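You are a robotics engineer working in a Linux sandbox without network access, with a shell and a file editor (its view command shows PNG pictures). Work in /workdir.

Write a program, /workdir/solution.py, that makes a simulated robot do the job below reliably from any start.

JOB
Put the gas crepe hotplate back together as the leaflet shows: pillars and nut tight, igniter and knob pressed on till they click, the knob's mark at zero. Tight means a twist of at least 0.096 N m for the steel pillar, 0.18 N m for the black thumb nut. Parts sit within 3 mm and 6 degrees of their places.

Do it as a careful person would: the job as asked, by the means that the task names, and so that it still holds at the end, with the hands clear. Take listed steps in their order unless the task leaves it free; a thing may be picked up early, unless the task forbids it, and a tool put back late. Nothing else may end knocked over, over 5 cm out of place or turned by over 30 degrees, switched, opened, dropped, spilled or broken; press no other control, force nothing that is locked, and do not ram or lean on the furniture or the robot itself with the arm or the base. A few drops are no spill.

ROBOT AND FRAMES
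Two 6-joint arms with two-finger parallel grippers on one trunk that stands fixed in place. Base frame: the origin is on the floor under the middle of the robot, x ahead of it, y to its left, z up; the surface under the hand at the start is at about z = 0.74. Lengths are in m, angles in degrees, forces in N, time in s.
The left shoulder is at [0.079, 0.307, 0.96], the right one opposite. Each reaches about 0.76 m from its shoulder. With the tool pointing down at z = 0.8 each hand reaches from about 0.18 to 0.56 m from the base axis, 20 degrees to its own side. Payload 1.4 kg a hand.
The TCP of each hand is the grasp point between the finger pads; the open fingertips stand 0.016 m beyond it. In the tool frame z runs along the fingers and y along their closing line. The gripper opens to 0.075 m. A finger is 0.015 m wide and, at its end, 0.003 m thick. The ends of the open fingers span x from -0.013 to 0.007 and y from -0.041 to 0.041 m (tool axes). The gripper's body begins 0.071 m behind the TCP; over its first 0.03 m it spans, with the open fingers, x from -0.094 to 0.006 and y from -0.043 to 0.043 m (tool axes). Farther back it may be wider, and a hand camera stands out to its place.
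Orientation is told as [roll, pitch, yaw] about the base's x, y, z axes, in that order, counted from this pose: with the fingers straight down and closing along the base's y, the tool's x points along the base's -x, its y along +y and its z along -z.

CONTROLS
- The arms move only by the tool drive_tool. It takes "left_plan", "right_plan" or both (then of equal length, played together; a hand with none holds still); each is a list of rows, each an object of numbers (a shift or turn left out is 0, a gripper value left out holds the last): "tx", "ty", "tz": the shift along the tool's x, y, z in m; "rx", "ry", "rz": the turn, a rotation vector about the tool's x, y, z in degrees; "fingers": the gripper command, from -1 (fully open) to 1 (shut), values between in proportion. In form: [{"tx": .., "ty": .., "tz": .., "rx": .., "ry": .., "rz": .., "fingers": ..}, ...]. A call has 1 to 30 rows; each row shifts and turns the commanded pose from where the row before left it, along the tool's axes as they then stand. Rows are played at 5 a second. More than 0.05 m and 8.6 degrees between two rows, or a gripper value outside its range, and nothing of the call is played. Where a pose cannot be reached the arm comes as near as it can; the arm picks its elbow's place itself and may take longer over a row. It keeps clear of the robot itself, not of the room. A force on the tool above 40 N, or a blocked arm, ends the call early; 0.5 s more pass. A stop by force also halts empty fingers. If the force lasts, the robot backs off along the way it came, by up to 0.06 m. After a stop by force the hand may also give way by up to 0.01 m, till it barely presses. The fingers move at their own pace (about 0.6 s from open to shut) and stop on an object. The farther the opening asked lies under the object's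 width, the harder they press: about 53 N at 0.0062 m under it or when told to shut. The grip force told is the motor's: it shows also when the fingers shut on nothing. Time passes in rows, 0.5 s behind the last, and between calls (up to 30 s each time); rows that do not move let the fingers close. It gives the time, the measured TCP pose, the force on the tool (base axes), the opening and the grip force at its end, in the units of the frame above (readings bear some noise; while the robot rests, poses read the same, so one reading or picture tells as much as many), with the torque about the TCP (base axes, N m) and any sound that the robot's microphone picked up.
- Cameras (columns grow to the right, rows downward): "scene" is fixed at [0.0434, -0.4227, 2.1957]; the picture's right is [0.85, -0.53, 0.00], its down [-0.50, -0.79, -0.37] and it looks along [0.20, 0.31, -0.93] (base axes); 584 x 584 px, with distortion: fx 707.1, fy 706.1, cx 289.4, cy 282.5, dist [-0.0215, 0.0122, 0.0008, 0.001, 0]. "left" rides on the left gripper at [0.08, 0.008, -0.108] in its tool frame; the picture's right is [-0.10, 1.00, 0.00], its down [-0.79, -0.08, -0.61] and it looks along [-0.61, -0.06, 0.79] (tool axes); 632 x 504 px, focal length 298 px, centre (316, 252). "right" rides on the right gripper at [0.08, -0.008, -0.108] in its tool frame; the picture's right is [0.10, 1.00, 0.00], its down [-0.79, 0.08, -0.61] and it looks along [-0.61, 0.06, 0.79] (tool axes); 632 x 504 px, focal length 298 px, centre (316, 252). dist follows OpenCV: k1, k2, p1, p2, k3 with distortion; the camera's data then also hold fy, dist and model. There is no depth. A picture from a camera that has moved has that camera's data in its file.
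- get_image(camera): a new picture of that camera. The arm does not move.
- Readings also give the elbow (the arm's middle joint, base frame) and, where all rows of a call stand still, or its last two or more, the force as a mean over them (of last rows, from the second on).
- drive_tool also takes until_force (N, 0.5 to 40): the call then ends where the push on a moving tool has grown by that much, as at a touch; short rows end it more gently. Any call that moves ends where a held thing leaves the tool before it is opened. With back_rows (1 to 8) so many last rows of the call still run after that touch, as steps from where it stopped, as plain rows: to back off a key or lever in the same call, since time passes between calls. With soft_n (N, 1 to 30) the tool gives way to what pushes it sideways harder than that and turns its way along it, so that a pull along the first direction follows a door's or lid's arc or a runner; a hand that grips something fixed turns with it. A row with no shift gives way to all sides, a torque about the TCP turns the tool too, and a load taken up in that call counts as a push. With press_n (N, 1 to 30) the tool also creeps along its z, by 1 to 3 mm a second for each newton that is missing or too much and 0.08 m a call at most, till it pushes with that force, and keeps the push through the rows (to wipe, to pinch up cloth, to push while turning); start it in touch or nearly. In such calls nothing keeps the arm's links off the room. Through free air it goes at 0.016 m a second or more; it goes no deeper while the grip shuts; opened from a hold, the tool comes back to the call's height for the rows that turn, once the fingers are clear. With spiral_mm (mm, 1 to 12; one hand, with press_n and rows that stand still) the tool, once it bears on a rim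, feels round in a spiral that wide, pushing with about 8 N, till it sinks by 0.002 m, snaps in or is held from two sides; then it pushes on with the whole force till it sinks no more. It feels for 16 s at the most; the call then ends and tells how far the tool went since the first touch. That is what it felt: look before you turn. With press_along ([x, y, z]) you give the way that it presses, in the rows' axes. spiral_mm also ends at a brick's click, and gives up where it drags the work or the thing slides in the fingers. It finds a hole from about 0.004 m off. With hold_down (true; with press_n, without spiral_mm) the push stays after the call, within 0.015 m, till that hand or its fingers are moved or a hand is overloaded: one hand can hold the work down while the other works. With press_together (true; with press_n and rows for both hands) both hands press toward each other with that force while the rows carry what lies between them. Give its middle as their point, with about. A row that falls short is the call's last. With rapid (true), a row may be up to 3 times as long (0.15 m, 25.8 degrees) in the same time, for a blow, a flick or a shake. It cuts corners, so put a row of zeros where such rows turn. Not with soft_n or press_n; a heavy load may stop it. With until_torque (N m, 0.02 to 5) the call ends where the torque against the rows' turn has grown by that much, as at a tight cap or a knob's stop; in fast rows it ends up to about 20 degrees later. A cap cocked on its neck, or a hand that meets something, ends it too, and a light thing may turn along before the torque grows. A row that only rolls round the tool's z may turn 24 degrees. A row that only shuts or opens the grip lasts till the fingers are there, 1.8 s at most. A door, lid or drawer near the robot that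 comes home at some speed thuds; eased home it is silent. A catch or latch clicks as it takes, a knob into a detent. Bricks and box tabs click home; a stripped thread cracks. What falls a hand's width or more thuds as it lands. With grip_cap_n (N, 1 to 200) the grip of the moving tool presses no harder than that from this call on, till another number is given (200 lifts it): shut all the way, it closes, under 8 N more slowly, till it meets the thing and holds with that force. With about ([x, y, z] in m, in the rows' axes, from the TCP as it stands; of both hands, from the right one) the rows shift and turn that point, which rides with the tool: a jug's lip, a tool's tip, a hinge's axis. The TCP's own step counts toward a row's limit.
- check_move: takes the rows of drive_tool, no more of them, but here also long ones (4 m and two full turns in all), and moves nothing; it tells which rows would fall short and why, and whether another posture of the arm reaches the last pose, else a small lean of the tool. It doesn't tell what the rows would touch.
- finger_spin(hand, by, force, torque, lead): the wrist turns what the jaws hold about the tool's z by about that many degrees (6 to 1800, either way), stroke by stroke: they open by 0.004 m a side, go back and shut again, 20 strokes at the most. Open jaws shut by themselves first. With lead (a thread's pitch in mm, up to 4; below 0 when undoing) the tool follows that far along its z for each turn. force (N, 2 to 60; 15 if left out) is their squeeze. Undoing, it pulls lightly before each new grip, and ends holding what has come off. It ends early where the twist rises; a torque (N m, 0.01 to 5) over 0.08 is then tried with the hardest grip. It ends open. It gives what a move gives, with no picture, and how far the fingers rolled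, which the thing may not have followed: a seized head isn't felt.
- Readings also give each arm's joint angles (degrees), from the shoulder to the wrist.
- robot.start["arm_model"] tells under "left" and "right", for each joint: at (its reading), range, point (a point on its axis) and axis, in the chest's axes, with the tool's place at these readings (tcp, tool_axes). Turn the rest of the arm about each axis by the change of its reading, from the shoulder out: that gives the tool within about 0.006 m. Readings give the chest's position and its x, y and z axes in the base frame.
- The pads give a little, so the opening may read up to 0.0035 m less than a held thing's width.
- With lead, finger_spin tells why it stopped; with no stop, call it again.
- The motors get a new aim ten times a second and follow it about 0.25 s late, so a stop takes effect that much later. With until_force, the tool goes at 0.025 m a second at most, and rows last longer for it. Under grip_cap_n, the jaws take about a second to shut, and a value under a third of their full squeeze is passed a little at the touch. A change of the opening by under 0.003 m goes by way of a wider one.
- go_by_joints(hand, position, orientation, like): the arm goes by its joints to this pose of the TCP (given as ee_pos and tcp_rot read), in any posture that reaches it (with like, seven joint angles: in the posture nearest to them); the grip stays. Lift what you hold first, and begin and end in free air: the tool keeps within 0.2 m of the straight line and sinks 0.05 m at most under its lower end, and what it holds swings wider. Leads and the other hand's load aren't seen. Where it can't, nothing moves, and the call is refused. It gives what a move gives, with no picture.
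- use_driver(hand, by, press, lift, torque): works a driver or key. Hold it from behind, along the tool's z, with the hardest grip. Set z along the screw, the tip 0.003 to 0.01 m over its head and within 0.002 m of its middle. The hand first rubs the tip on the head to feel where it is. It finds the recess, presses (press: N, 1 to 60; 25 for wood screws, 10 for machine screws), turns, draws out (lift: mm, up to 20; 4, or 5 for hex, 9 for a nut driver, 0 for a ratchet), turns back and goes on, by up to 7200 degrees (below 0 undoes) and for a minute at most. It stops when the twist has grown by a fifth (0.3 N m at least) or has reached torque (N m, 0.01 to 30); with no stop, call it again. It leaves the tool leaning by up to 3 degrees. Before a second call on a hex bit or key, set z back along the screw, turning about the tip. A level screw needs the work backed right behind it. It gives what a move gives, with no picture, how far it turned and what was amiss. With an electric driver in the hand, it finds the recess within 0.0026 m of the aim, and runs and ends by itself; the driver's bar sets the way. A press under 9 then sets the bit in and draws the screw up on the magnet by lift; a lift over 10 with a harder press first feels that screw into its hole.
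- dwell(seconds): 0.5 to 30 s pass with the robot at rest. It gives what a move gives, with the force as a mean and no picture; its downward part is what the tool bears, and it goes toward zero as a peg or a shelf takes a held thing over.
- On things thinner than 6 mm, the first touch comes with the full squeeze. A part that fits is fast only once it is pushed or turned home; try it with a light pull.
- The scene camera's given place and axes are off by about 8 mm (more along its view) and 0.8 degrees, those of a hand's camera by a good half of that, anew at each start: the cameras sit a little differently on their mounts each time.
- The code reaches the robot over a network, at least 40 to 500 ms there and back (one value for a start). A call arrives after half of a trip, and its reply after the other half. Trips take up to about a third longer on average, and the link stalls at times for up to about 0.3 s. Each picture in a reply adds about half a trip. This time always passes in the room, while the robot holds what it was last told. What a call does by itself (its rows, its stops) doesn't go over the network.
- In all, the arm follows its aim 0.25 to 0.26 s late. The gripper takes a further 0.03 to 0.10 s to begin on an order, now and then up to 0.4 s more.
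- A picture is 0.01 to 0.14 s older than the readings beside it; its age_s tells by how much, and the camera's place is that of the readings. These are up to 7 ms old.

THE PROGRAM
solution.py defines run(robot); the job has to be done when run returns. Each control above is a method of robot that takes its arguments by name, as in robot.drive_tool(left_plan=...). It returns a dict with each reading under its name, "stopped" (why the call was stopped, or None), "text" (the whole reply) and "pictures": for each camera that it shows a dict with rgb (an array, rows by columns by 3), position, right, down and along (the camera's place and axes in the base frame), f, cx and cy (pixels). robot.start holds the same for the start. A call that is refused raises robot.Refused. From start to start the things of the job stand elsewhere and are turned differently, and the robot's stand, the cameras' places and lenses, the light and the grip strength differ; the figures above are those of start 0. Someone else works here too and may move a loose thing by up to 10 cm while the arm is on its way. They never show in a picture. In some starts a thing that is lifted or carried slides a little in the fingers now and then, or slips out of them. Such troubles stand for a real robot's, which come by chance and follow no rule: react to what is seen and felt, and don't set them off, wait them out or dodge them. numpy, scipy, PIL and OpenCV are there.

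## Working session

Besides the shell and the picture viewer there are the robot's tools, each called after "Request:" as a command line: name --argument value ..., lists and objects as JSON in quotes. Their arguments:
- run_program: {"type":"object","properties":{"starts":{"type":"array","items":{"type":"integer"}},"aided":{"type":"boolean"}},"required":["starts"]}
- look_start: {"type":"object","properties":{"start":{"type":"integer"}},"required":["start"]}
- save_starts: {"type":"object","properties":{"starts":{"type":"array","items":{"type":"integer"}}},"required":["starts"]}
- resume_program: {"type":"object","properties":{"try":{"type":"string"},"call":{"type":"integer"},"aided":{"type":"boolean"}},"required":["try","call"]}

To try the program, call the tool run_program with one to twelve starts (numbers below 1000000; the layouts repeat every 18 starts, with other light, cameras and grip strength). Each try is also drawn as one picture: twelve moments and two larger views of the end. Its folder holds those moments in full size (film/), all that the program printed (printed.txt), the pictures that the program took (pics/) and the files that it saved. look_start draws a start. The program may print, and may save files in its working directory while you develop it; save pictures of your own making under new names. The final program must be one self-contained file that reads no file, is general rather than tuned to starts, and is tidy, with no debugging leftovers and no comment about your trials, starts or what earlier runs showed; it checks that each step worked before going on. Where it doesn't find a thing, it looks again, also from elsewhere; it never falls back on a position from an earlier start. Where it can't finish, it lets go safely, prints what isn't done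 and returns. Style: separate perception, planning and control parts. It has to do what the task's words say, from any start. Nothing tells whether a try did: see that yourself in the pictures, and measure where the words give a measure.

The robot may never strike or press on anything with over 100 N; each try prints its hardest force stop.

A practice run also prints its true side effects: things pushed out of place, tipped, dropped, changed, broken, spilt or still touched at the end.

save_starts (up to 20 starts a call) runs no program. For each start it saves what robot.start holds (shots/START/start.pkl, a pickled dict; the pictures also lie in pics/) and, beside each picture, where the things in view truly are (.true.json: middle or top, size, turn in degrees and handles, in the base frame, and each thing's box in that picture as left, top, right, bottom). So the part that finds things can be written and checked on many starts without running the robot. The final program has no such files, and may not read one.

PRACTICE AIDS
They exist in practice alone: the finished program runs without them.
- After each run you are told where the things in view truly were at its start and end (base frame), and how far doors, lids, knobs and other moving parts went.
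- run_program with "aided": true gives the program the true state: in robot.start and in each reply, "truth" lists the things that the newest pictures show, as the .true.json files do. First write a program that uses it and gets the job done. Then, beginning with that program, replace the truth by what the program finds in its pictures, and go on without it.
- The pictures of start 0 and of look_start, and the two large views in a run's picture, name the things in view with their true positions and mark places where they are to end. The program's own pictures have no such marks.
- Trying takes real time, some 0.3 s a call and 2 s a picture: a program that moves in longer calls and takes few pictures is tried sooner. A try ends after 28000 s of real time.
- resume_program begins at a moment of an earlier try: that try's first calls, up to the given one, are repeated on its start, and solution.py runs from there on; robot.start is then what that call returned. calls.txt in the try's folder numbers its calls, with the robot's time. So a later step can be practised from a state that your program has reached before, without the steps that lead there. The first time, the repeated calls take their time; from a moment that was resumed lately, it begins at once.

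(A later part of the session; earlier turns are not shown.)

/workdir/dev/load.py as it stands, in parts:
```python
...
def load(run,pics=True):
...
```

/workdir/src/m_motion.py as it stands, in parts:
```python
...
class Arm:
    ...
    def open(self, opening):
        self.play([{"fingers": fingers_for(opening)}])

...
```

```bash
cd /workdir/dev; cat x3.py; cat rec.py; cd ../runs; grep -n -B4 -A3 "left the tool\|is not where it was" 02[01]_*/trace.txt 01[789]_*/trace.txt | grep -v "stroke\|turn stop" | grep -A2 -B3 "!!" | cut -c1-210 | head -120
```

```text
import glob,pickle,re,collections
C=collections.OrderedDict()
for p in sorted(glob.glob('/workdir/runs/0*/log.pkl')):
    with open(p,'rb') as f:
        while True:
            try: n,name,kw,r,t=pickle.load(f)
            except Exception: break
            for k in ('stopped','heard'):
                if r.get(k): C.setdefault((k,re.sub(r'[-\d.]+|left hand|right hand','#',str(r[k]))[:110]),[]).append(p.split('/')[-2].replace('_start',':')+'/%d'%n)
for k,v in C.items(): print(len(v),k,v[:4])
import pickle, time as _time, os
class Rec:
    """development wrapper: logs every call and reply; can replay the calls of an earlier try first"""
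    def __init__(s,robot,replay=None,upto=0):
        s._r=robot; s.start=robot.start; s.Refused=robot.Refused; s._f=open('log.pkl','wb'); s.n=0; s.t=0; s.truth=[]; s.old=[]; s.upto=upto
        if replay:
            with open(replay,'rb') as f:
                while True:
                    try: e=pickle.load(f)
                    except Exception: break
                    if e[1]!='note' and e[0]<=upto: s.old.append(e)
            for e in s.old:
                for c in e[3]['pictures'].values(): c['rgb']=cv2.imdecode(c['rgb'],1)
            s.start=s.old[0][3]
        s._put('start',{},s.start)
    def _put(s,name,kw,r):
        s.t=r.get('time_s',s.t); s.truth=r.get('truth',s.truth)
        r=dict(r); r.pop('arm_model',None)
        r['pictures']={c:{**p,'rgb':cv2.imencode('.png',p['rgb'])[1]} for c,p in r.get('pictures',{}).items()}
        pickle.dump((s.n,name,kw,r,_time.time()),s._f); s._f.flush()
    def note(s,**kw): s._put('note',kw,{})
    def __getattr__(s,name):
        f=getattr(s._r,name)
        def g(**kw):
            s.n+=1
            if s.n<=s.upto:
                e=s.old[s.n]; assert e[1]==name,(s.n,e[1],name)
                s._put(name,e[2],e[3])
                if 'refused' in e[3]: raise s.Refused(e[3]['refused'])
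                return e[3]
            try: r=f(**kw)
            except s.Refused as e: s._put(name,kw,{'refused':str(e)}); raise
            s._put(name,kw,r); return r
        return g
021_start127/trace.txt-151-386 1036s grip 34.2 42.3 
021_start127/trace.txt-152-387 1036s in hand 0.68|0.70/221 [-0.7  0.2 -0.   0.  -0.3 -0.1]  #39
021_start127/trace.txt-153-390 1042s lifted [-0.9  0.6 -2.2  0.1  0.2 -0.1] [1.6, 0.7, -6.4] 
021_start127/trace.txt:154:391 1044s !! the right arm stopped: stopped in row 4 (right hand): the held thing left the tool; the commanded pose is now the measured one 
021_start127/trace.txt-155-400 1058s search star burner 0.13 [ 381.  -279.9  741.9] 0.0 0.7640716442161035 tru [ 2.5  0.1 -0.5] T0 Y-160 z0 
021_start127/trace.txt-156-400 1058s == star burner right True  cost 2.3 lean 37/37 [ 381.  -279.9  741.9]  
021_start127/trace.txt-157-402 1066s watch 0.70/228 [ 0.6 -1.1 -0.2 -0.   0.  -0.2] tru [ 3.1 -0.9 -0.7] T0 Y-160 z0 #40
--
021_start127/trace.txt-228-491 1288s !! a black thumb nut does not go on 
021_start127/trace.txt-229-500 1303s body 3 3 [437.5 175.7 742. ] 0.13215327490468098 
021_start127/trace.txt-230-500 1303s == black thumb nut left True  cost 0.1 lean 0/0 [437.7 178.3 844.5]  
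021_start127/trace.txt-231-502 1308s watch 0.10/40 [ 5.9 -5.1  0.   0.   0.  -0. ] tru [ 39.7 -55.4  53.5] T55 Y131 z38 #53
021_start127/trace.txt:232:502 1308s !! a black thumb nut is not where it was 
021_start127/trace.txt-233-608 1497s !! a black thumb nut is not to be found 
021_start127/trace.txt-234-617 1515s body 3 3 [437.4 176.9 741.8] 0.19688012486858497 
021_start127/trace.txt-235-709 1684s !! a black thumb nut is not to be found 
--
021_start128/trace.txt-178-328 853s lower -6.0 [-28.2 -13.6 -17.7  -2.7   5.4   0.3]  
021_start128/trace.txt-179-337 870s body 3 3 [646.2 -25.3 740. ] -8.334261510513842 
021_start128/trace.txt-180-337 870s == white igniter left True  cost 3.8 lean 30/30 [480.  480.  739.9]  
021_start128/trace.txt-181-339 875s watch 0.24/34 [-1.3  2.8 -0.  -0.   0.  -0. ] tru [-17.2   1.6  21.4] T90 Y87 z-2 #30
021_start128/trace.txt:182:339 875s !! a white igniter is not where it was 
021_start128/trace.txt-183-348 889s search white igniter 0.13 [480.  488.6 746.4] 89.31241762312919 0.8918886813787742 tru [13.5  5.4 -1.3] T90 Y87 z-2 
021_start128/trace.txt-184-356 909s ends [59.85, -28.73] [0.0, 0.0] [509.1 486.  747.3] [ 1.  -0.1  0.1] 
--
021_start128/trace.txt-451-717 1897s check True 0.14/51 [ 0.7  0.3  3.9 -0.5  0.4 -2.9] tru [ 1.  21.6 30.3] T90 Y-110 z41 #85
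021_start128/trace.txt-452-719 1900s check True 0.10/52 [ 0.3  0.1  1.7 -0.   0.   0. ] tru [ 0.5 21.3 28.1] T90 Y-110 z41 #86
021_start128/trace.txt-453-721 1902s check True 0.06/54 [ 0.1  0.1  0.8 -0.   0.   0. ] tru [ 0.3 21.3 27.2] T90 Y-110 z41 #87
021_start128/trace.txt-454-721 1902s !! not seen 
021_start128/trace.txt:455:721 1902s !! a brass flame cap is not where it was 
021_start128/trace.txt-456-828 2087s !! a brass flame cap is not to be found 
021_start128/trace.txt-457-837 2102s body 3 3 [645.9 -25.6 740.3] -8.460200229247334 
021_start128/trace.txt-458-837 2102s == brass flame cap right True  cost 6.7 lean 54/54 [ 500.3 -197.5  739.7]  
--
021_start128/trace.txt-500-892 2225s check True 0.12/54 [-0.   0.  -0.1 -0.   0.  -0. ] tru [ 2.5  5.8 26.3] T85 Y134 z39 #105
021_start128/trace.txt-501-894 2227s check True 0.13/52 [ 0.2 -0.4  0.  -0.   0.   0. ] tru [ 2.7  5.4 26.4] T85 Y134 z39 #106
021_start128/trace.txt-502-896 2230s check True 0.19/54 [ 0.2 -0.2  0.6 -0.   0.   0. ] tru [ 2.8  5.6 27. ] T85 Y134 z39 #107
021_start128/trace.txt-503-896 2230s !! not seen 
021_start128/trace.txt:504:896 2230s !! a brass flame cap is not where it was 
021_start128/trace.txt-505-1003 2415s !! a brass flame cap is not to be found 
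021_start128/trace.txt-506-1012 2431s body 3 3 [645.5 -23.5 740.5] -8.166275174248057 
021_start128/trace.txt-507-1012 2431s == brass flame cap right True  cost 4.1 lean 50/50 [ 500.8 -256.6  739.7]  
--
021_start128/trace.txt-525-1035 2477s check True 0.12/54 [ 0.1 -0.5 -0.4  0.   0.   0. ] tru [ 2.9  4.5 26. ] T87 Y136 z39 #115
021_start128/trace.txt-526-1037 2480s check True 0.11/52 [ 0.2 -0.6 -0.3 -0.   0.   0. ] tru [ 2.9  4.5 26.1] T87 Y136 z39 #116
021_start128/trace.txt-527-1039 2482s check True 0.17/54 [ 0.1 -0.1  0.3  0.   0.   0. ] tru [ 2.9  4.9 26.7] T87 Y136 z39 #117
021_start128/trace.txt-528-1039 2482s !! not seen 
021_start128/trace.txt:529:1039 2482s !! a brass flame cap is not where it was 
021_start128/trace.txt-530-1146 2669s !! a brass flame cap is not to be found 
021_start128/trace.txt-531-1146 2669s !! GIVE UP 
021_start128/trace.txt-532-1149 2678s == brass flame cap right True  cost 4.2 lean 50/50 [ 559.3 -292.6  739.7]  
--
021_start129/trace.txt-42-117 259s sight True [-0.4 -1.1 -0.7 -0.1 -0.  -0. ] 
021_start129/trace.txt-43-119 262s sight True [-0.9 -1.4 -0.6 -0.1 -0.1  0. ] 
021_start129/trace.txt-44-121 268s down [ 0.4 -0.6 -0.4  0.   0.2 -0.1] q [ 32.9  71.2  35.8  35.2 124.8  34.2] 
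021_start129/trace.txt:45:122 270s !! a steel pillar is not where it was 
021_start129/trace.txt-46-131 284s body 3 3 [549.1  26.  740.3] -0.31088248026122756 
021_start129/trace.txt-47-132 284s check True 0.20/67 [ 1.   0.1  1.7 -0.3  0.1 -0. ] tru [35.5 17.7 26.7] T90 Y59 z38 #11
--
021_start129/trace.txt-51-139 302s sight True [-0.7 -1.7 -1.1  0.1  0.3  0. ] 
021_start129/trace.txt-52-141 305s sight True [ 0.4 -2.9  0.  -0.   0.2  0.1] 
021_start129/trace.txt-53-143 312s down [ 0.  -0.3  0.5  0.1  0.1  0.2] q [ 24.5  70.9  37.6  26.6  64.7 -28.3] 
021_start129/trace.txt:54:144 313s !! a steel pillar is not where it was 
021_start129/trace.txt-55-153 328s body 3 3 [549.   26.6 740.2] -0.1751559054335985 
021_start129/trace.txt-56-154 328s check True 0.18/69 [-0.1  0.1  0.2 -0.  -0.  -0. ] tru [34.4 17.9 25.2] T90 Y59 z38 #14
--
021_start129/trace.txt-60-161 344s sight True [-0.9 -0.6 -0.9 -0.1 -0.   0. ] 
021_start129/trace.txt-61-163 347s sight True [-0.7 -0.1 -0.7 -0.1 -0.1  0. ] 
021_start129/trace.txt-62-164 351s down [ 0.7  0.7  0.1  0.1 -0.4  0.1] q [ 28.7  58.4  63.2  10.3 104.7  11.1] 
021_start129/trace.txt:63:165 352s !! a steel pillar is not where it was 
021_start129/trace.txt-64-174 366s body 3 3 [549.3  26.2 740.1] -0.3020206824581288 
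021_start129/trace.txt-65-175 366s check True 0.22/67 [ 0.9 -0.2  1.8 -0.  -0.2  0. ] tru [35.3 17.3 26.8] T90 Y59 z38 #17
--
021_start129/trace.txt-69-182 384s sight True [-0.6 -0.7 -0.7 -0.  -0.1 -0. ] 
021_start129/trace.txt-70-184 388s sight True [-0.7 -1.1 -0.7 -0.1  0.1 -0. ] 
021_start129/trace.txt-71-187 396s down [ 1.5 -0.2  0.4  0.1 -0.  -0. ] q [28.7 59.6 65.  -0.3 86.1 -6.8] 
021_start129/trace.txt:72:188 398s !! a steel pillar is not where it was 
021_start129/trace.txt-73-188 398s !! GIVE UP 
021_start129/trace.txt-74-191 402s == steel pillar left True  cost 0.0 lean 0/0 [313.1 367.4 740.5]  
021_start129/trace.txt-75-194 412s watch 0.81/67 [ 0.1  0.9  0.   0.1  0.  -0. ] tru [-0.6  2.   0.4] T0 Y-78 z0 #20
--
021_start129/trace.txt-175-343 848s press 12 [-0.8 -1.1 -4.  -0.3  0.5 -0.3]  
021_start129/trace.txt-176-344 850s press 15 [-2.5 -1.6 -5.  -0.4  0.8 -0.3]  
021_start129/trace.txt-177-345 851s press 19 [-5.8 -1.  -7.9  0.1  1.5 -0.8]  
021_start129/trace.txt-178-345 851s !! a white igniter does not click home 
021_start129/trace.txt:179:346 853s !! the left arm stopped: stopped in row 5 (left hand): the held thing left the tool; the commanded pose is now the measured one 
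021_start129/trace.txt-180-361 877s search white igniter 0.22 [617.3 239.3 753.9] 94.8624347609108 0.2878104965983949 tru [107.2 209.3 -36.6] T90 Y-162 z37 
021_start129/trace.txt-181-369 893s ends [-23.06, -69.41] [0.0, 0.0] [584.7 239.5 750.3] [-1.  -0.2 -0.1] 
--
021_start131/trace.txt-73-185 594s examine tru [-210.7  257.8  -63.8] T0 Y-76 z40 88.56061644534051 #20
021_start131/trace.txt-74-185 594s == steel pillar left True  cost 3.2 lean 45/44 [141.2 440.4 750.3]  
021_start131/trace.txt-75-187 600s watch 0.28/67 [-3.9 -0.9  0.  -0.1  0.   1. ] tru [-215.2  257.   -63.8] T0 Y-76 z40 #21
021_start131/trace.txt:76:187 600s !! a steel pillar is not where it was 
021_start131/trace.txt-77-245 716s search steel pillar None [140.1 354.  743.9] 80.38056932700967 0.28639138279155607 tru [-208.5  170.7  -65.4] T0 Y-76 z40 
021_start131/trace.txt-78-254 734s ends [-12.67, -13.28] [0.0, 0.0] [139.7 387.8 744.2] [0. 1. 0.] 
--
021_start131/trace.txt-91-272 768s watch 0.42/30 [-1.   0.4  0.   0.  -0.   0.3] tru [-216.8  254.   -59.3] T0 Y-76 z40 #31
021_start131/trace.txt-92-273 772s down [-0.3 -0.3  0.7  0.   0.   0.1] q [-75.2  29.3 125.2  40.8  88.6  10. ] 
021_start131/trace.txt-93-274 774s grip 0.0 4.1 
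021_start131/trace.txt:94:274 774s !! a steel pillar is not where it was 
021_start131/trace.txt-95-332 893s search steel pillar None [141.8 281.9 747.9] 90.58888992631425 0.2789024057320454 tru [-210.4   99.4  -67.5] T0 Y-76 z40 
021_start131/trace.txt-96-341 912s ends [-36.29, -33.23] [0.0, 0.0] [140.1 315.4 745. ] [ 0.  1. -0.] 
--
021_start131/trace.txt-120-430 1086s examine tru [-207.5  257.8  -57. ] T0 Y-76 z40 74.3982323326896 #47
021_start131/trace.txt-121-430 1086s == steel pillar left True  cost 5.3 lean 44/30 [141.7 441.6 748.7]  
021_start131/trace.txt-122-432 1092s watch 0.21/63 [-4.2 -1.5  0.4 -0.5  0.   0.3] tru [-211.9  256.4  -56.9] T0 Y-76 z40 #48
021_start131/trace.txt:123:432 1092s !! a steel pillar is not where it was 
021_start131/trace.txt-124-432 1092s !! GIVE UP 
021_start131/trace.txt-125-435 1098s == white igniter left True  cost 2.5 lean 20/20 [187.3 336.9 741. ]  
021_start131/trace.txt-126-437 1104s watch 0.97/60 [-0.1 -0.4  0.   0.  -0.  -0. ] tru [1.9 1.  0.7] T0 Y-179 z0 #49
--
021_start131/trace.txt-142-456 1141s == blue drip shield left True  cost 1.1 lean 8/8 [ 467.2 -148.6  741. ]  
021_start131/trace.txt-143-459 1152s watch 0.90/82 [-1.1 -0.8  0.4 -0.3  0.1 -0. ] tru [-1.1 -0.9  0.6] T0 Y-91 z0 #55
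021_start131/trace.txt-144-461 1155s watch 0.02/96 [-2.6  2.3 -0.   0.  -0.   0. ] tru [-52.7  41.4   0.6] T0 Y-90 z0 #56
021_start131/trace.txt:145:461 1155s !! a blue drip shield is not where it was 
021_start131/trace.txt-146-471 1176s search blue drip shield 0.13 [ 515.7 -189.8  740.9] 0.0 0.6994508471421717 tru [-0.6 -1.3  0. ] T0 Y-90 z0 
021_start131/trace.txt-147-471 1176s == blue drip shield right True  cost 1.1 lean 8/8 [ 515.7 -189.8  740.9]  
--
021_start133/trace.txt-163-360 959s check True 0.61/28 [-2.   4.1 -2.1  0.6 -0.9  8.2] tru [-10.3  -5.6  -1.6] T0 Y-47 z40 #46
021_start133/trace.txt-164-360 959s == blue drip shield left True  cost 1.1 lean 8/8 [ 423.9 -192.6  740.5]  
```

```bash
cd /workdir/dev; cat > z7.py <<'E'
import glob,pickle,sys,numpy as np
for p in sorted(glob.glob('/workdir/runs/0*/log.pkl')):
    if int(p.split('/')[-2][:3])<int(sys.argv[1]): continue
    prev=[];lastgrip=None
    with open(p,'rb') as f:
        while True:
            try: n,name,kw,r,t=pickle.load(f)
            except Exception: break
            if name=='drive_tool':
                h='left' if 'left_plan' in kw else 'right'
                if 'grip_cap_n' in kw: lastgrip=(r['time_s'],r[h+'_ee_pos'],r[h+'_width'],kw['grip_cap_n'])
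                if 'left the tool' in str(r.get('stopped')) and 'until_torque' not in kw:
                    print(p.split('/')[-2],n,r['stopped'][:20],len(kw[h+'_plan']),'rows; grip',lastgrip,'now',r['time_s'],r[h+'_ee_pos'],r[h+'_width'],r.get('heard'))
E
python3 z7.py 10; cat z3.py | head -30
```

```text
018_start100 313 stopped in row 7 (le 16 rows; grip (988.3, [0.5021, 0.0493, 0.8508], 0.0262, 42) now 991.5 [0.5155, 0.0473, 0.8559] 0.0001 None
018_start100 326 stopped in row 10 (l 16 rows; grip (1030.7, [0.5017, 0.0476, 0.8454], 0.0266, 42) now 1034.4 [0.5179, 0.0375, 0.8503] 0.0 None
018_start100 340 stopped in row 10 (l 16 rows; grip (1078.8, [0.5025, 0.0485, 0.8501], 0.0271, 42) now 1082.4 [0.5168, 0.0392, 0.8517] 0.0 None
018_start100 353 stopped in row 12 (l 16 rows; grip (1121.1, [0.5012, 0.047, 0.8496], 0.0268, 42) now 1125.1 [0.4881, 0.0766, 0.8438] 0.0 None
018_start100 365 stopped in row 11 (l 16 rows; grip (1164.9, [0.5017, 0.0482, 0.8465], 0.0271, 42) now 1168.6 [0.5109, 0.0364, 0.8495] 0.0 None
018_start101 266 stopped in row 9 (le 18 rows; grip (785.1, [0.463, 0.0613, 0.8451], 0.027, 42) now 788.5 [0.4799, 0.0533, 0.8452] 0.0 None
018_start101 279 stopped in row 9 (le 18 rows; grip (831.0, [0.4621, 0.0597, 0.8449], 0.0261, 42) now 834.1 [0.4799, 0.0568, 0.845] 0.0002 None
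018_start101 292 stopped in row 10 (l 18 rows; grip (876.4, [0.4615, 0.0592, 0.8459], 0.026, 42) now 880.0 [0.4404, 0.0724, 0.8509] 0.0 None
018_start101 304 stopped in row 12 (l 18 rows; grip (918.7, [0.4619, 0.0599, 0.843], 0.0264, 42) now 922.6 [0.441, 0.0804, 0.8531] 0.0 None
018_start101 316 stopped in row 12 (l 18 rows; grip (961.5, [0.4622, 0.059, 0.8458], 0.0264, 42) now 965.6 [0.4722, 0.046, 0.8496] 0.0 None
018_start101 328 stopped in row 10 (l 18 rows; grip (1005.6, [0.4617, 0.0596, 0.845], 0.0267, 42) now 1009.2 [0.4393, 0.0757, 0.851] 0.0 None
021_start127 391 stopped in row 4 (ri 30 rows; grip (1035.6, [0.3805, -0.2827, 0.7701], 0.0342, 45) now 1043.8 [0.3966, -0.2821, 0.8563] 0.0065 None
021_start129 346 stopped in row 5 (le 30 rows; grip (766.0, [0.4204, 0.5429, 0.7615], 0.0144, 25) now 853.0 [0.3801, 0.0619, 0.7986] 0.0041 None
021_start133 564 stopped in row 13 (r 30 rows; grip (1436.3, [0.3146, -0.3746, 0.7689], 0.0344, 45) now 1445.1 [0.4158, -0.1737, 0.8289] 0.0014 None
021_start134 686 stopped in row 4 (ri 29 rows; grip (1617.9, [0.629, -0.3542, 0.7639], 0.003, 55) now 1621.4 [0.6192, -0.3535, 0.8214] 0.0002 None
021_start135 692 stopped in row 29 (l 30 rows; grip (1839.2, [0.5024, 0.5156, 0.7685], 0.0056, 200) now 1852.8 [0.5249, 0.0796, 0.9246] 0.0002 None
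021_start139 462 stopped in row 20 (r 30 rows; grip (1121.6, [0.6647, -0.5643, 0.7851], 0.0337, 45) now 1282.6 [0.5311, -0.475, 0.9005] 0.0 None
import re,glob,sys
import numpy as np
V=lambda s:np.array([float(x) for x in s.split()])
for f in sorted(sum((glob.glob('/workdir/runs/%s*/trace.txt'%r) for r in sys.argv[1:]),[])):
    L=open(f).read().split('\n')
    for i,l in enumerate(L):
        m=re.match(r'\d+ (\d+)s == (.*?) (left|right) (True|False) .*lean (\d+)/(\d+)',l)
        if m: kind,lean,n=m[2].split()[-1][:3],m[6],0
        m=re.search(r'in hand ([\d.]+)\|([\d.]+)/\d+ \[(.*?)\] (SLID)?',l)
        if m:
            n+=1; t=re.search(r'sight True.* tru \[(.*?)\] T(\d+)',L[i+1])
            if t and n==2 and (m[4] and np.abs(V(m[3])).max()>2 or np.abs(V(t[1])).max()>5): print(f.split('/')[-2][9:],kind,lean,m[1],m[2],re.sub(' +',' ',m[3]),m[4] and 'S','tru',re.sub(' +',' ',t[1]),'T'+t[2],l.split()[-1])
```

```bash
cd /workdir/runs; ls 021_start135 021_start135/film; tail -12 021_start135/trace.txt | cut -c1-200; cat 021_start135/printed.txt | tail -30 | cut -c1-250; grep -n -A12 "left the tool" 021_start134/trace.txt 021_start139/trace.txt 021_start133/trace.txt | cut -c1-190
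```

```text
021_start135:
calls.txt
dbg
film
film.png
found.pkl
log.pkl
pics
printed.txt
solution.py
trace.txt

021_start135/film:
00_0s.png
01_51s.png
02_104s.png
03_229s.png
04_370s.png
05_582s.png
06_857s.png
07_1058s.png
08_1304s.png
09_1691s.png
10_2087s.png
11_2533s.png
1020 2533s Traceback (most recent call last):
  File "solution.py", line 2666, in run
    try: job.work(); print("done",robot.t,DBG.failed)
         ~~~~~~~~^^
  File "solution.py", line 2574, in work
    self.insist(self.mount, kind, seat)
    ~~~~~~~~~~~^^^^^^^^^^^^^^^^^^^^^^^^
  File "solution.py", line 2560, in insist
    if len(DBG.failed) >= 2 or self.bench.robot.t > DBG.limit: raise Setback("dev stop")  #DBG
                                                               ^^^^^^^^^^^^^^^^^^^^^^^^^
<run_path>.Setback: dev stop
 
solution.py:464: RuntimeWarning: Mean of empty slice.
  return np.nan_to_num(edge_score(view, uv, normal, outline.style, width, full), nan=unseen).mean(1)
numpy/_core/_methods.py:136: RuntimeWarning: invalid value encountered in divide
  ret = um.true_divide(
FAIL 2532.7 Setback('dev stop')
021_start134/trace.txt:385:686 1621s !! the right arm stopped: stopped in row 4 (right hand): the held thing left the tool; the commanded pose is now the measured one 
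021_start134/trace.txt-386-686 1621s !! GIVE UP 
021_start134/trace.txt-387-686 1621s Traceback (most recent call last):
021_start134/trace.txt-388-  File "solution.py", line 2666, in run
021_start134/trace.txt-389-    try: job.work(); print("done",robot.t,DBG.failed)
021_start134/trace.txt-390-         ~~~~~~~~^^
021_start134/trace.txt-391-  File "solution.py", line 2574, in work
021_start134/trace.txt-392-    self.insist(self.mount, kind, seat)
021_start134/trace.txt-393-    ~~~~~~~~~~~^^^^^^^^^^^^^^^^^^^^^^^^
021_start134/trace.txt-394-  File "solution.py", line 2560, in insist
021_start134/trace.txt-395-    if len(DBG.failed) >= 2 or self.bench.robot.t > DBG.limit: raise Setback("dev stop")  #DBG
021_start134/trace.txt-396-                                                               ^^^^^^^^^^^^^^^^^^^^^^^^^
021_start134/trace.txt-397-<run_path>.Setback: dev stop
--
021_start139/trace.txt:276:462 1283s !! the right arm stopped: stopped in row 20 (right hand): the held thing left the tool; the commanded pose is now the measured one 
021_start139/trace.txt-277-569 1473s !! a star burner is not to be found 
021_start139/trace.txt-278-578 1492s body 0 3 [541.6 -92.2 741.6] 1.0742408459418582 
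021_start139/trace.txt-279-584 1502s body 3 3 [ 547.7 -312.8  741.4] 16.62993348592449 
021_start139/trace.txt-280-676 1649s !! a star burner is not to be found 
021_start139/trace.txt-281-676 1649s !! GIVE UP 
021_start139/trace.txt-282-679 1658s == black thumb nut right False drag cost 11.4 lean 53/53 [ 775.5 -166.6  739.5] [ 746.5 -159.2  739.5] 
021_start139/trace.txt-283-681 1665s watch 0.78/40 [-0.5 -0.3  0.1  0.  -0.  -0. ] tru [ 5.   1.9 -1.9] T0 Y-25 z0 #53
021_start139/trace.txt-284-683 1668s watch 0.65/40 [ 0.3 -1.1  0.1  0.  -0.  -0. ] tru [ 5.3  0.7 -1.8] T0 Y-25 z0 #54
021_start139/trace.txt-285-685 1674s down [-0.2 -0.3 -1.2 -0.   0.   0.1] q [ 11.9  81.2  42.6  -1.6  80.7 -93.6] 
021_start139/trace.txt-286-686 1676s drag from [-1.9 -1.3 -2.  -0.1  0.7 -0.2] [-10.5, -2.2, 4.5] 
021_start139/trace.txt-287-687 1676s pic #55
021_start139/trace.txt-288-688 1682s drag to [-30.4   4.1  -2.4  -0.3   0.6  -0.4] [-29.1   7.5   0. ] [-0.6, -0.9, 2.2] 
--
021_start133/trace.txt:311:564 1445s !! the right arm stopped: stopped in row 13 (right hand): the held thing left the tool; the commanded pose is now the measured one 
021_start133/trace.txt-312-573 1458s search star burner 0.13 [ 419.1 -185.2  740.7] 0.0 0.6643662967221955 tru [-1.4  0.9 -0.5] T0 Y8 z0 
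021_start133/trace.txt-313-573 1458s == star burner left True  cost 1.7 lean 30/30 [ 419.1 -185.2  740.7]  
021_start133/trace.txt-314-577 1472s watch 0.75/247 [ 1.5 -1.7  0.5 -0.  -0.  -0.3] tru [ 0.  -0.8 -0. ] T0 Y8 z0 #77
021_start133/trace.txt-315-579 1475s watch 0.78/253 [-0.6  0.2  0.  -0.1  0.   0. ] tru [-0.5 -0.6  0. ] T0 Y8 z0 #78
021_start133/trace.txt-316-582 1484s down [-0.3 -1.3  0.3 -0.2 -0.   0. ] q [53.  71.8 41.3 38.1 89.1 -1.3] 
021_start133/trace.txt-317-583 1486s grip 34.0 46.0 
021_start133/trace.txt-318-584 1486s in hand 0.77|0.78/232 [ 1.6  0.8  0.4  0.1 -0.4  0. ]  #79
021_start133/trace.txt-319-587 1493s lifted [ -2.8   2.4 -11.6   0.9   0.8  -0. ] [-1.1, 2.3, -6.4] 
021_start133/trace.txt-320-590 1502s in hand 0.71|0.70/232 [-0.1  0.  -0.   0.   0.  -0. ]  #80
021_start133/trace.txt-321-590 1502s sight True drift [ 1.3 -3.4  0.4 -0.3  0.5 -0. ] part [ 0.  -3.4 54.7 -0.4  1.1 -0.1] tru [ 1.3 -1.7  0.7] T1 Y117 z116 
021_start133/trace.txt-322-592 1506s in hand 0.70|0.72/232 [-0.1  0.1  0.   0.   0.   0. ]  #81
021_start133/trace.txt-323-592 1506s sight True drift [ 0.6 -1.8 -0.9 -0.1  0.2 -0. ] part [-0.6  1.5 36.3  0.3 -0.5  0. ] tru [ 0.4  0.  -0.7] T1 Y117 z99 
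```

```bash
cd /workdir/runs; sed -n 255,277p 021_start139/trace.txt | cut -c1-200; grep -n -A14 "left the tool" 021_start135/trace.txt | cut -c1-200; sed -n 378,385p 021_start134/trace.txt | cut -c1-200; python3 - <<'E'
import cv2,numpy as np
a=[cv2.imread(f) for f in ('021_start135/film/11_2533s.png',__import__('glob').glob('021_start139/film/11*')[0],__import__('glob').glob('021_start134/film/11*')[0])]
print([x.shape for x in a])
cv2.imwrite('/workdir/view/a.png',np.hstack([cv2.resize(x[:,120:520],None,fx=1.4,fy=1.4) for x in a]))
E
```

```text
437 1215s dab [-3.3 -2. ] [ 0.8 -0.6 41.5  0.8 -1.1  0.3]  
438 1218s dab [-3.8 -1.5] [ 0.3 -0.9 41.3  0.5 -0.9  0.2]  
439 1221s dab [-3.8 -0.9] [ 0.8 -0.8 41.6  0.4 -1.1 -0. ]  
440 1224s dab [-3.8  0.2] [ 1.1 -0.3 41.6  0.5 -1.  -0.1]  
441 1227s dab [-3.8  0.7] [ 1.5  0.  41.5  0.4 -1.   0. ]  
442 1230s dab [-3.8  1.1] [ 0.9  0.1 41.5  0.4 -0.7 -0.2]  
446 1236s in hand 0.67|0.68/180 [-0.1  0.1 -0.1  0.2  0.5  0.2]  #52
446 1236s sight False drift [-4.8 11.2 12.3  5.1  2.3  0.1] part [ 4.   1.2 41.3  0.6 -0.7  0.1] tru [-3.7  3.8  9.3] T5 Y-88 z87 
449 1245s over [ 4.2  1.5 41.   0.6 -1.2 -0.1] q [ 21.9  28.7 110.2 -15.3  83.5  -8.7] 
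450 1247s lower 31.0 [ 4.3  1.6 40.1  0.7 -1.4  0.1]  
451 1250s dab [-1.5 -0.8] [ 2.6  0.5 40.1  0.3 -1.3 -0. ]  
452 1253s dab [-2.2 -1.1] [ 0.6  0.9 40.3  0.4 -1.1 -0. ]  
453 1256s dab [-2.9 -1.9] [ 0.  -0.7 39.9  0.5 -1.   0.1]  
454 1259s dab [-3.9 -0.9] [-1.1 -0.9 40.   0.2 -0.9  0. ]  
455 1262s dab [-3.6  0.1] [-1.4 -0.5 39.7  0.1 -0.8 -0.2]  
456 1265s dab [-3.3  1.2] [-1.1 -0.2 40.   0.  -0.6 -0.1]  
457 1268s dab [-1.1 -0.1] [ 1.7  2.  40.5  0.5 -1.   0.2]  
458 1271s dab [-1.4 -1.6] [ 1.6  0.3 40.1  0.5 -0.9  0.1]  
459 1274s dab [-3.6  0.3] [-0.   0.6 39.8  0.2 -1.  -0.2]  
460 1277s dab [-1.7 -2.4] [-0.4 -0.6 40.   0.2 -0.4  0.2]  
461 1278s !! a star burner does not go on 
462 1283s !! the right arm stopped: stopped in row 20 (right hand): the held thing left the tool; the commanded pose is now the measured one 
569 1473s !! a star burner is not to be found 
429:692 1853s !! the left arm stopped: stopped in row 29 (left hand): the held thing left the tool; the commanded pose is now the measured one 
430-800 2059s !! a baking plate is not to be found 
431-809 2078s body 3 3 [494.6 -25.  739.5] -0.3010936932940562 
432-901 2254s !! a baking plate is not to be found 
433-901 2254s !! GIVE UP 
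434-904 2261s == gas knob left True  cost 0.4 lean 0/0 [298.8  77.9 739.7]  
435-907 2272s watch 0.47/53 [ 0.  -1.5 -0.  -0.   0.   0.1]  #119
436-910 2278s watch 0.48/52 [ 0.4 -1.  -0.  -0.   0.   0.8]  #120
437-913 2287s down [ 1.5 -5.4  3.4 -0.7 -0.1 -0.4] q [ 49.7  31.6 116.2  32.7  87.6 -78. ] 
438-913 2287s !! the fingers do not get round a gas knob 
439-922 2301s body 3 3 [494.1 -25.  739.8] -0.24465762307704608 
440-922 2301s == gas knob left True  cost 0.4 lean 0/0 [299.3  75.4 739.6]  
441-924 2310s watch 0.56/54 [ 1.3  4.1 -0.   0.  -0.   0.1]  #121
442-927 2316s watch 0.49/57 [ 0.1 -0.  -0.1  0.  -0.   0.1]  #122
443-930 2325s down [ 0.7  1.  -0.1  0.3  0.2 -0.1] q [ 36.2  35.3 111.2  35.2  88.3  48.8] 
677 1602s == blue drip shield right True  cost 2.6 lean 31/31 [ 700.  -320.   740.5]  
679 1610s watch 0.62/83 [ 3.8 -3.8  0.6 -0.  -0.4 -0. ] tru [ 3.9 -1.4  0.6] T0 Y104 z0 #73
681 1613s watch 0.62/80 [-0.2  0.5 -0.   0.1  0.1  0.3] tru [ 3.7 -0.9  0.5] T0 Y104 z0 #74
682 1617s down [ 0.1 -0.1  0.4 -0.2  0.   0. ] q [ -1.9  66.   53.7  40.9 115.4  67.6] 
683 1618s grip 3.0 53.8 
684 1618s in hand 0.53|0.55/76 [-4.9 -0.7 -0.9 -0.7  0.7  2.7]  #75
685 1620s lifted [ -9.1   0.5 -18.    0.    2.3  -0.2] [1.5, -0.1, -2.4] 
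686 1621s !! the right arm stopped: stopped in row 4 (right hand): the held thing left the tool; the commanded pose is now the measured one 
[(400, 640, 3), (400, 640, 3), (400, 640, 3)]
```

View /workdir/view/a.png

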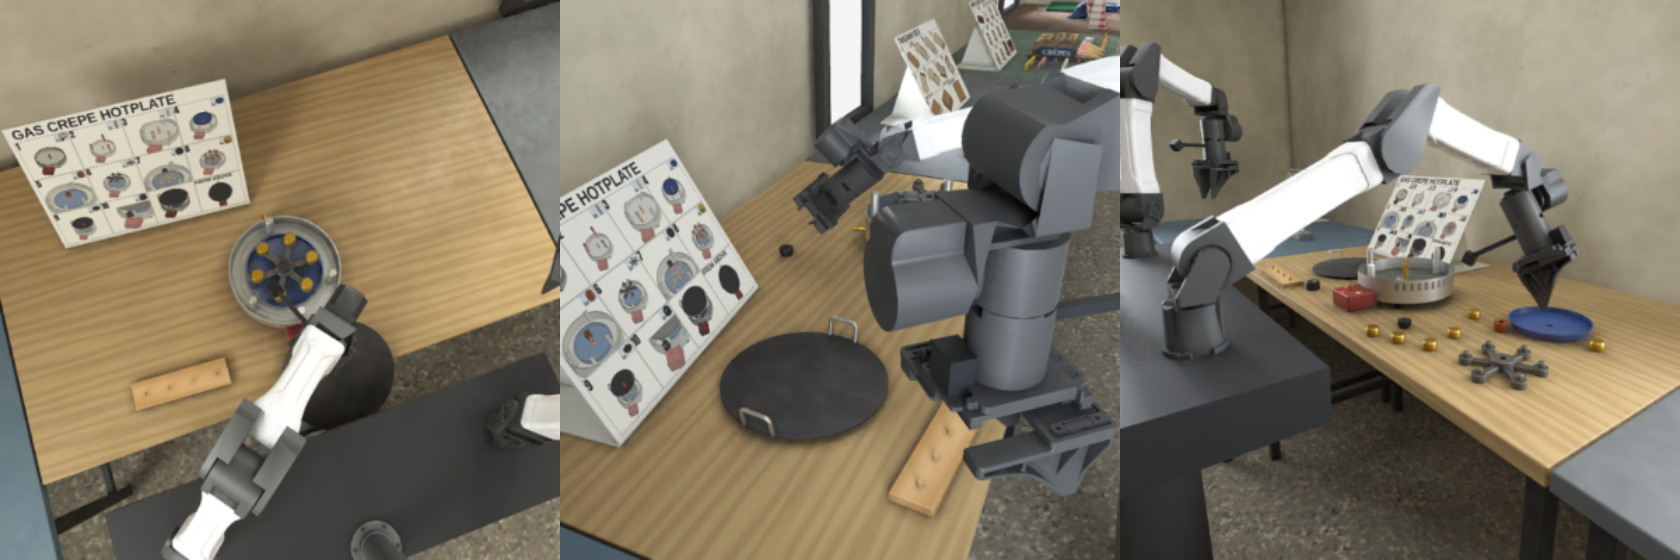

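```bash
cd /workdir/dev; python3 z3.py 018 019 020 021 | cut -c1-120 | awk '{print}' | head -70; for r in 018 019 020 021; do for d in ../runs/${r}_*; do echo -n "$(basename $d):"; grep -o "== [a-z ]* \(left\|right\)" $d/trace.txt | awk '{printf "%s", substr($(NF-1),1,2) " "}'; echo; done; done
```

```text
113 bur 20 0.38 0.38 -0.2 0.1 0.1 0.2 0.1 -0.1 None tru -1.2 -2.8 -6.3 T0 #40
113 cap 30 0.48 0.80 -1.7 -0.5 2.2 -2.9 -5.1 -1.  S tru  1.2 -0.5 -0.6 T0 #62
121 pil 37 0.23 0.86 -1.6 0.3 -5.1 -0.8 9.8 -2.  S tru  6.8 2.5 -2.1 T2 #4
127 cap 0 0.65 0.90 -1.3 -0.1 2.2 0.7 -0.5 0.  S tru -0.7 -0.7 1.5 T3 #81
128 pil 44 0.51 0.87  4.2 -0.2 -0.1 0.3 0.1 -1.5 S tru -0.7 -0. -0.1 T1 #19
128 ign 65 0.77 0.99  2.3 -0.1 0.5 0.2 0. -0.1 S tru -0.3 2.2 0.7 T3 #43
128 nut 44 0.59 0.92  3.4 0.7 -1.9 1.7 3.1 -1.3 S tru -1.9 -0.9 0.3 T3 #69
128 cap 54 0.56 0.73  0.8 -0.6 0.9 -0.1 -5.9 -0.1 S tru  0.2 -1.5 0.1 T1 #77
128 cap 54 0.45 0.74  0.1 0.1 0.9 0.4 -4.6 0.  S tru  0.4 -3. -1.9 T2 #91
128 cap 50 0.47 0.69  0.3 -0.4 -0.8 -0.1 -3.9 -0.  S tru  0.5 -0.4 -0.9 T0 #101
129 pil 44 0.33 0.33  0. -1.2 0.1 -0.9 -0. -0.2 None tru 10.4 -4.4 18.8 T5 #8
131 nut 20 0.68 0.86  2.7 -0.2 -3.6 -3.6 -6.1 0.1 S tru -0.6 -0.1 -3.2 T1 #78
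131 cap 38 0.06 0.21  -0.6 -0.4 -13.2 0.4 -5.7 -2.2 S tru  -1.9 -58.8 32.8 T0 #126
132 nut 50 0.29 0.90  0. 0.3 2.5 -0. -0.8 0.1 S tru -0.6 -0.9 0.5 T0 #46
132 cap 44 0.40 0.70  0.6 0.2 0.7 0.4 -3.8 -0.  S tru  1.9 -1.1 -0.1 T1 #52
132 cap 20 0.67 0.90  0.6 -0.3 -3.2 -0.4 -0.9 -0.  S tru  1. -0.6 -1.4 T2 #68
132 cap 37 0.44 0.67  0.5 0.1 0.8 0.3 -4.9 0.  S tru -2.5 0.6 -0.6 T2 #84
132 cap 30 0.46 0.64  0.3 -0.2 0.6 -0.1 -3.5 0.1 S tru -0.5 -2.2 0.7 T1 #92
133 shi 8 0.24 0.52 -2.4 0.3 -2.7 -0.3 1.8 1.1 S tru  2.1 -0.7 -0.4 T2 #60
133 cap 30 0.71 0.85 -1.3 -0.2 1.4 -1.4 -1.8 6.4 S tru  0. 0.1 -0.2 T7 #97
133 cap 44 0.34 0.78 -2.9 0.8 2.2 0.6 0.8 -1.2 S tru -1.1 0.3 0.5 T1 #113
133 cap 0 0.77 0.91  0. 0.4 2.4 1.5 -13.7 -4.  S tru  1.3 -2.1 3.  T1 #121
133 cap 30 0.49 0.74 -0.8 0.1 0. 0.3 -5.7 0.  S tru  1.4 -0.2 1.2 T1 #132
134 pil 70 0.55 0.71  8.5 -0.8 1.9 0.1 -3.9 1.4 S tru  8. -1.9 1.6 T2 #29
134 shi 45 0.50 0.49 -0.2 -0.2 -0.6 -0.5 0. 0.1 None tru  5. 5.7 -0.8 T3 #49
135 sle 0 0.50 0.96 -1.5 -0.1 2.7 -0. 1.7 -0.  S tru  0.8 -0.3 0.7 T1 #39
135 cap 0 0.54 0.86 -1.2 -0.2 2.1 -0.6 2.8 0.  S tru  1.4 -0.1 3.3 T1 #86
139 pil 37 0.38 0.82 -9.4 0.5 1.6 0.3 9. 0.  S tru  6.6 0.4 -2.8 T1 #5
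139 ign 20 0.81 0.94 -3.6 -0.2 3.3 -0.2 4.5 0.  S tru  3.7 0.3 -1.  T1 #29
139 sle 10 0.55 0.95 -1.4 0.3 2.5 -0. 2.3 0.  S tru 1.9 0.3 2.1 T0 #43
140 cap 10 0.72 0.87 -0.3 -0.3 0.8 0.3 -2.3 -0.1 S tru  1.1 -0.7 -0.1 T3 #61
140 cap 54 0.55 0.89 -7. -0.2 1.2 0.8 -0.4 -1.4 S tru -0.2 -7. -0.7 T1 #77
140 cap 0 0.44 0.63 -1. 0. 3.3 0.4 -6.3 -0.  S tru 1.2 1.4 2.1 T3 #101
140 cap 30 0.34 0.53 -1. -0.3 0.2 0.2 -2.8 0.1 S tru  2.3 -0.1 -1.2 T0 #112
140 cap 0 0.62 0.84  1.9 0.4 -2.5 0.7 -0.7 -0.  S tru -0.9 -2.9 2.8 T1 #121
140 cap 0 0.17 0.56  3.7 1.4 12.1 5.3 -4.7 2.  S tru -4. 0.9 4.  T4 #129
141 sle 50 0.02 1.00  2.8 -0.6 4.2 -0.1 0.1 -0.2 S tru  1.2 0.5 -0.6 T1 #52
141 nut 54 0.10 0.91 -0.3 -0.6 2.5 -1.3 1.4 -0.  S tru -1.4 3.5 -0.7 T3 #64
141 cap 30 0.44 0.70  0.2 -0.6 1.2 -3.6 -8. -1.2 S tru -1. 0.2 -0.3 T0 #118
144 sle 44 0.77 1.00 -1.2 0.3 0.8 0.4 -1.6 0.1 S tru  5.4 0.5 -1.6 T2 #47
144 cap 10 0.73 0.88 -0.6 -0. 2. 0.8 -2.8 0.  S tru -0.2 0.3 0.9 T1 #66
144 cap 10 0.63 0.83 -1. 0.1 1.7 0.1 -2.2 -0.  S tru -1.5 0.8 0.7 T1 #74
144 cap 10 0.67 0.81 -0.4 0. 1.9 -0.4 -2.2 -0.  S tru 0.9 0.4 1.8 T0 #98
018_start100:sh sl bu nu 
018_start101:sh sl sl bu nu 
018_start107:sh sh sl bu 
018_start90:sh sl bu bu bu bu bu bu 
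018_start91:
018_start94:
018_start95:
018_start96:pi pi pi pl kn 
019_start108:
019_start110:
019_start111:
019_start113:pi pi pi ig sh sl bu nu ca ca ca ca ca ca ca ca ca ca ca ca ca ca ca ca pl kn 
019_start114:pi pi pi ig sh sl bu nu ca ca ca ca ca ca ca ca ca ca ca ca ca ca ca ca ca ca ca ca ca pl kn 
019_start115:
019_start116:
019_start117:
019_start121:pi pi pi pi ig sh sl sl bu bu nu nu nu ca ca ca ca ca ca ca ca ca pl pl kn 
019_start122:
019_start123:
019_start124:
020_start125:
020_start126:
021_start127:pi pi pi ig sh sl bu bu nu nu ca ca ca ca ca ca pl pl pl pl 
021_start128:bo pi pi pi ig ig ig ig sh sl bu nu ca ca ca ca ca 
021_start129:pi pi pi ig ig 
021_start131:pi pi pi pi pi ig sh sh sl bu nu ca ca ca ca ca ca ca pl pl pl pl 
021_start132:pi pi pi ig sh sl bu nu ca ca ca ca ca ca pl kn 
021_start133:pi pi pi ig ig sh sh sh sl sl bu bu nu nu ca ca ca ca ca ca ca ca ca 
021_start134:pi pi pi pi ig sh sh sh sh 
021_start135:pi pi pi ig sh sl bu nu nu ca ca ca ca ca ca ca pl pl kn kn kn kn 
021_start139:pi pi pi pi ig sh sl bu nu nu nu nu nu nu nu 
021_start140:pi pi pi pi ig sh sl bu nu ca ca ca ca ca ca ca ca ca ca pl pl kn 
021_start141:pi pi pi ig ig ig sh sl sl bu nu ca ca ca ca ca ca ca ca pl pl pl pl kn 
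021_start144:pi pi pi pi ig sh sl bu nu ca ca ca ca ca ca pl kn grep: ../runs/020_start125/trace.txt: No such file or directory
grep: ../runs/020_start126/trace.txt: No such file or directory
```

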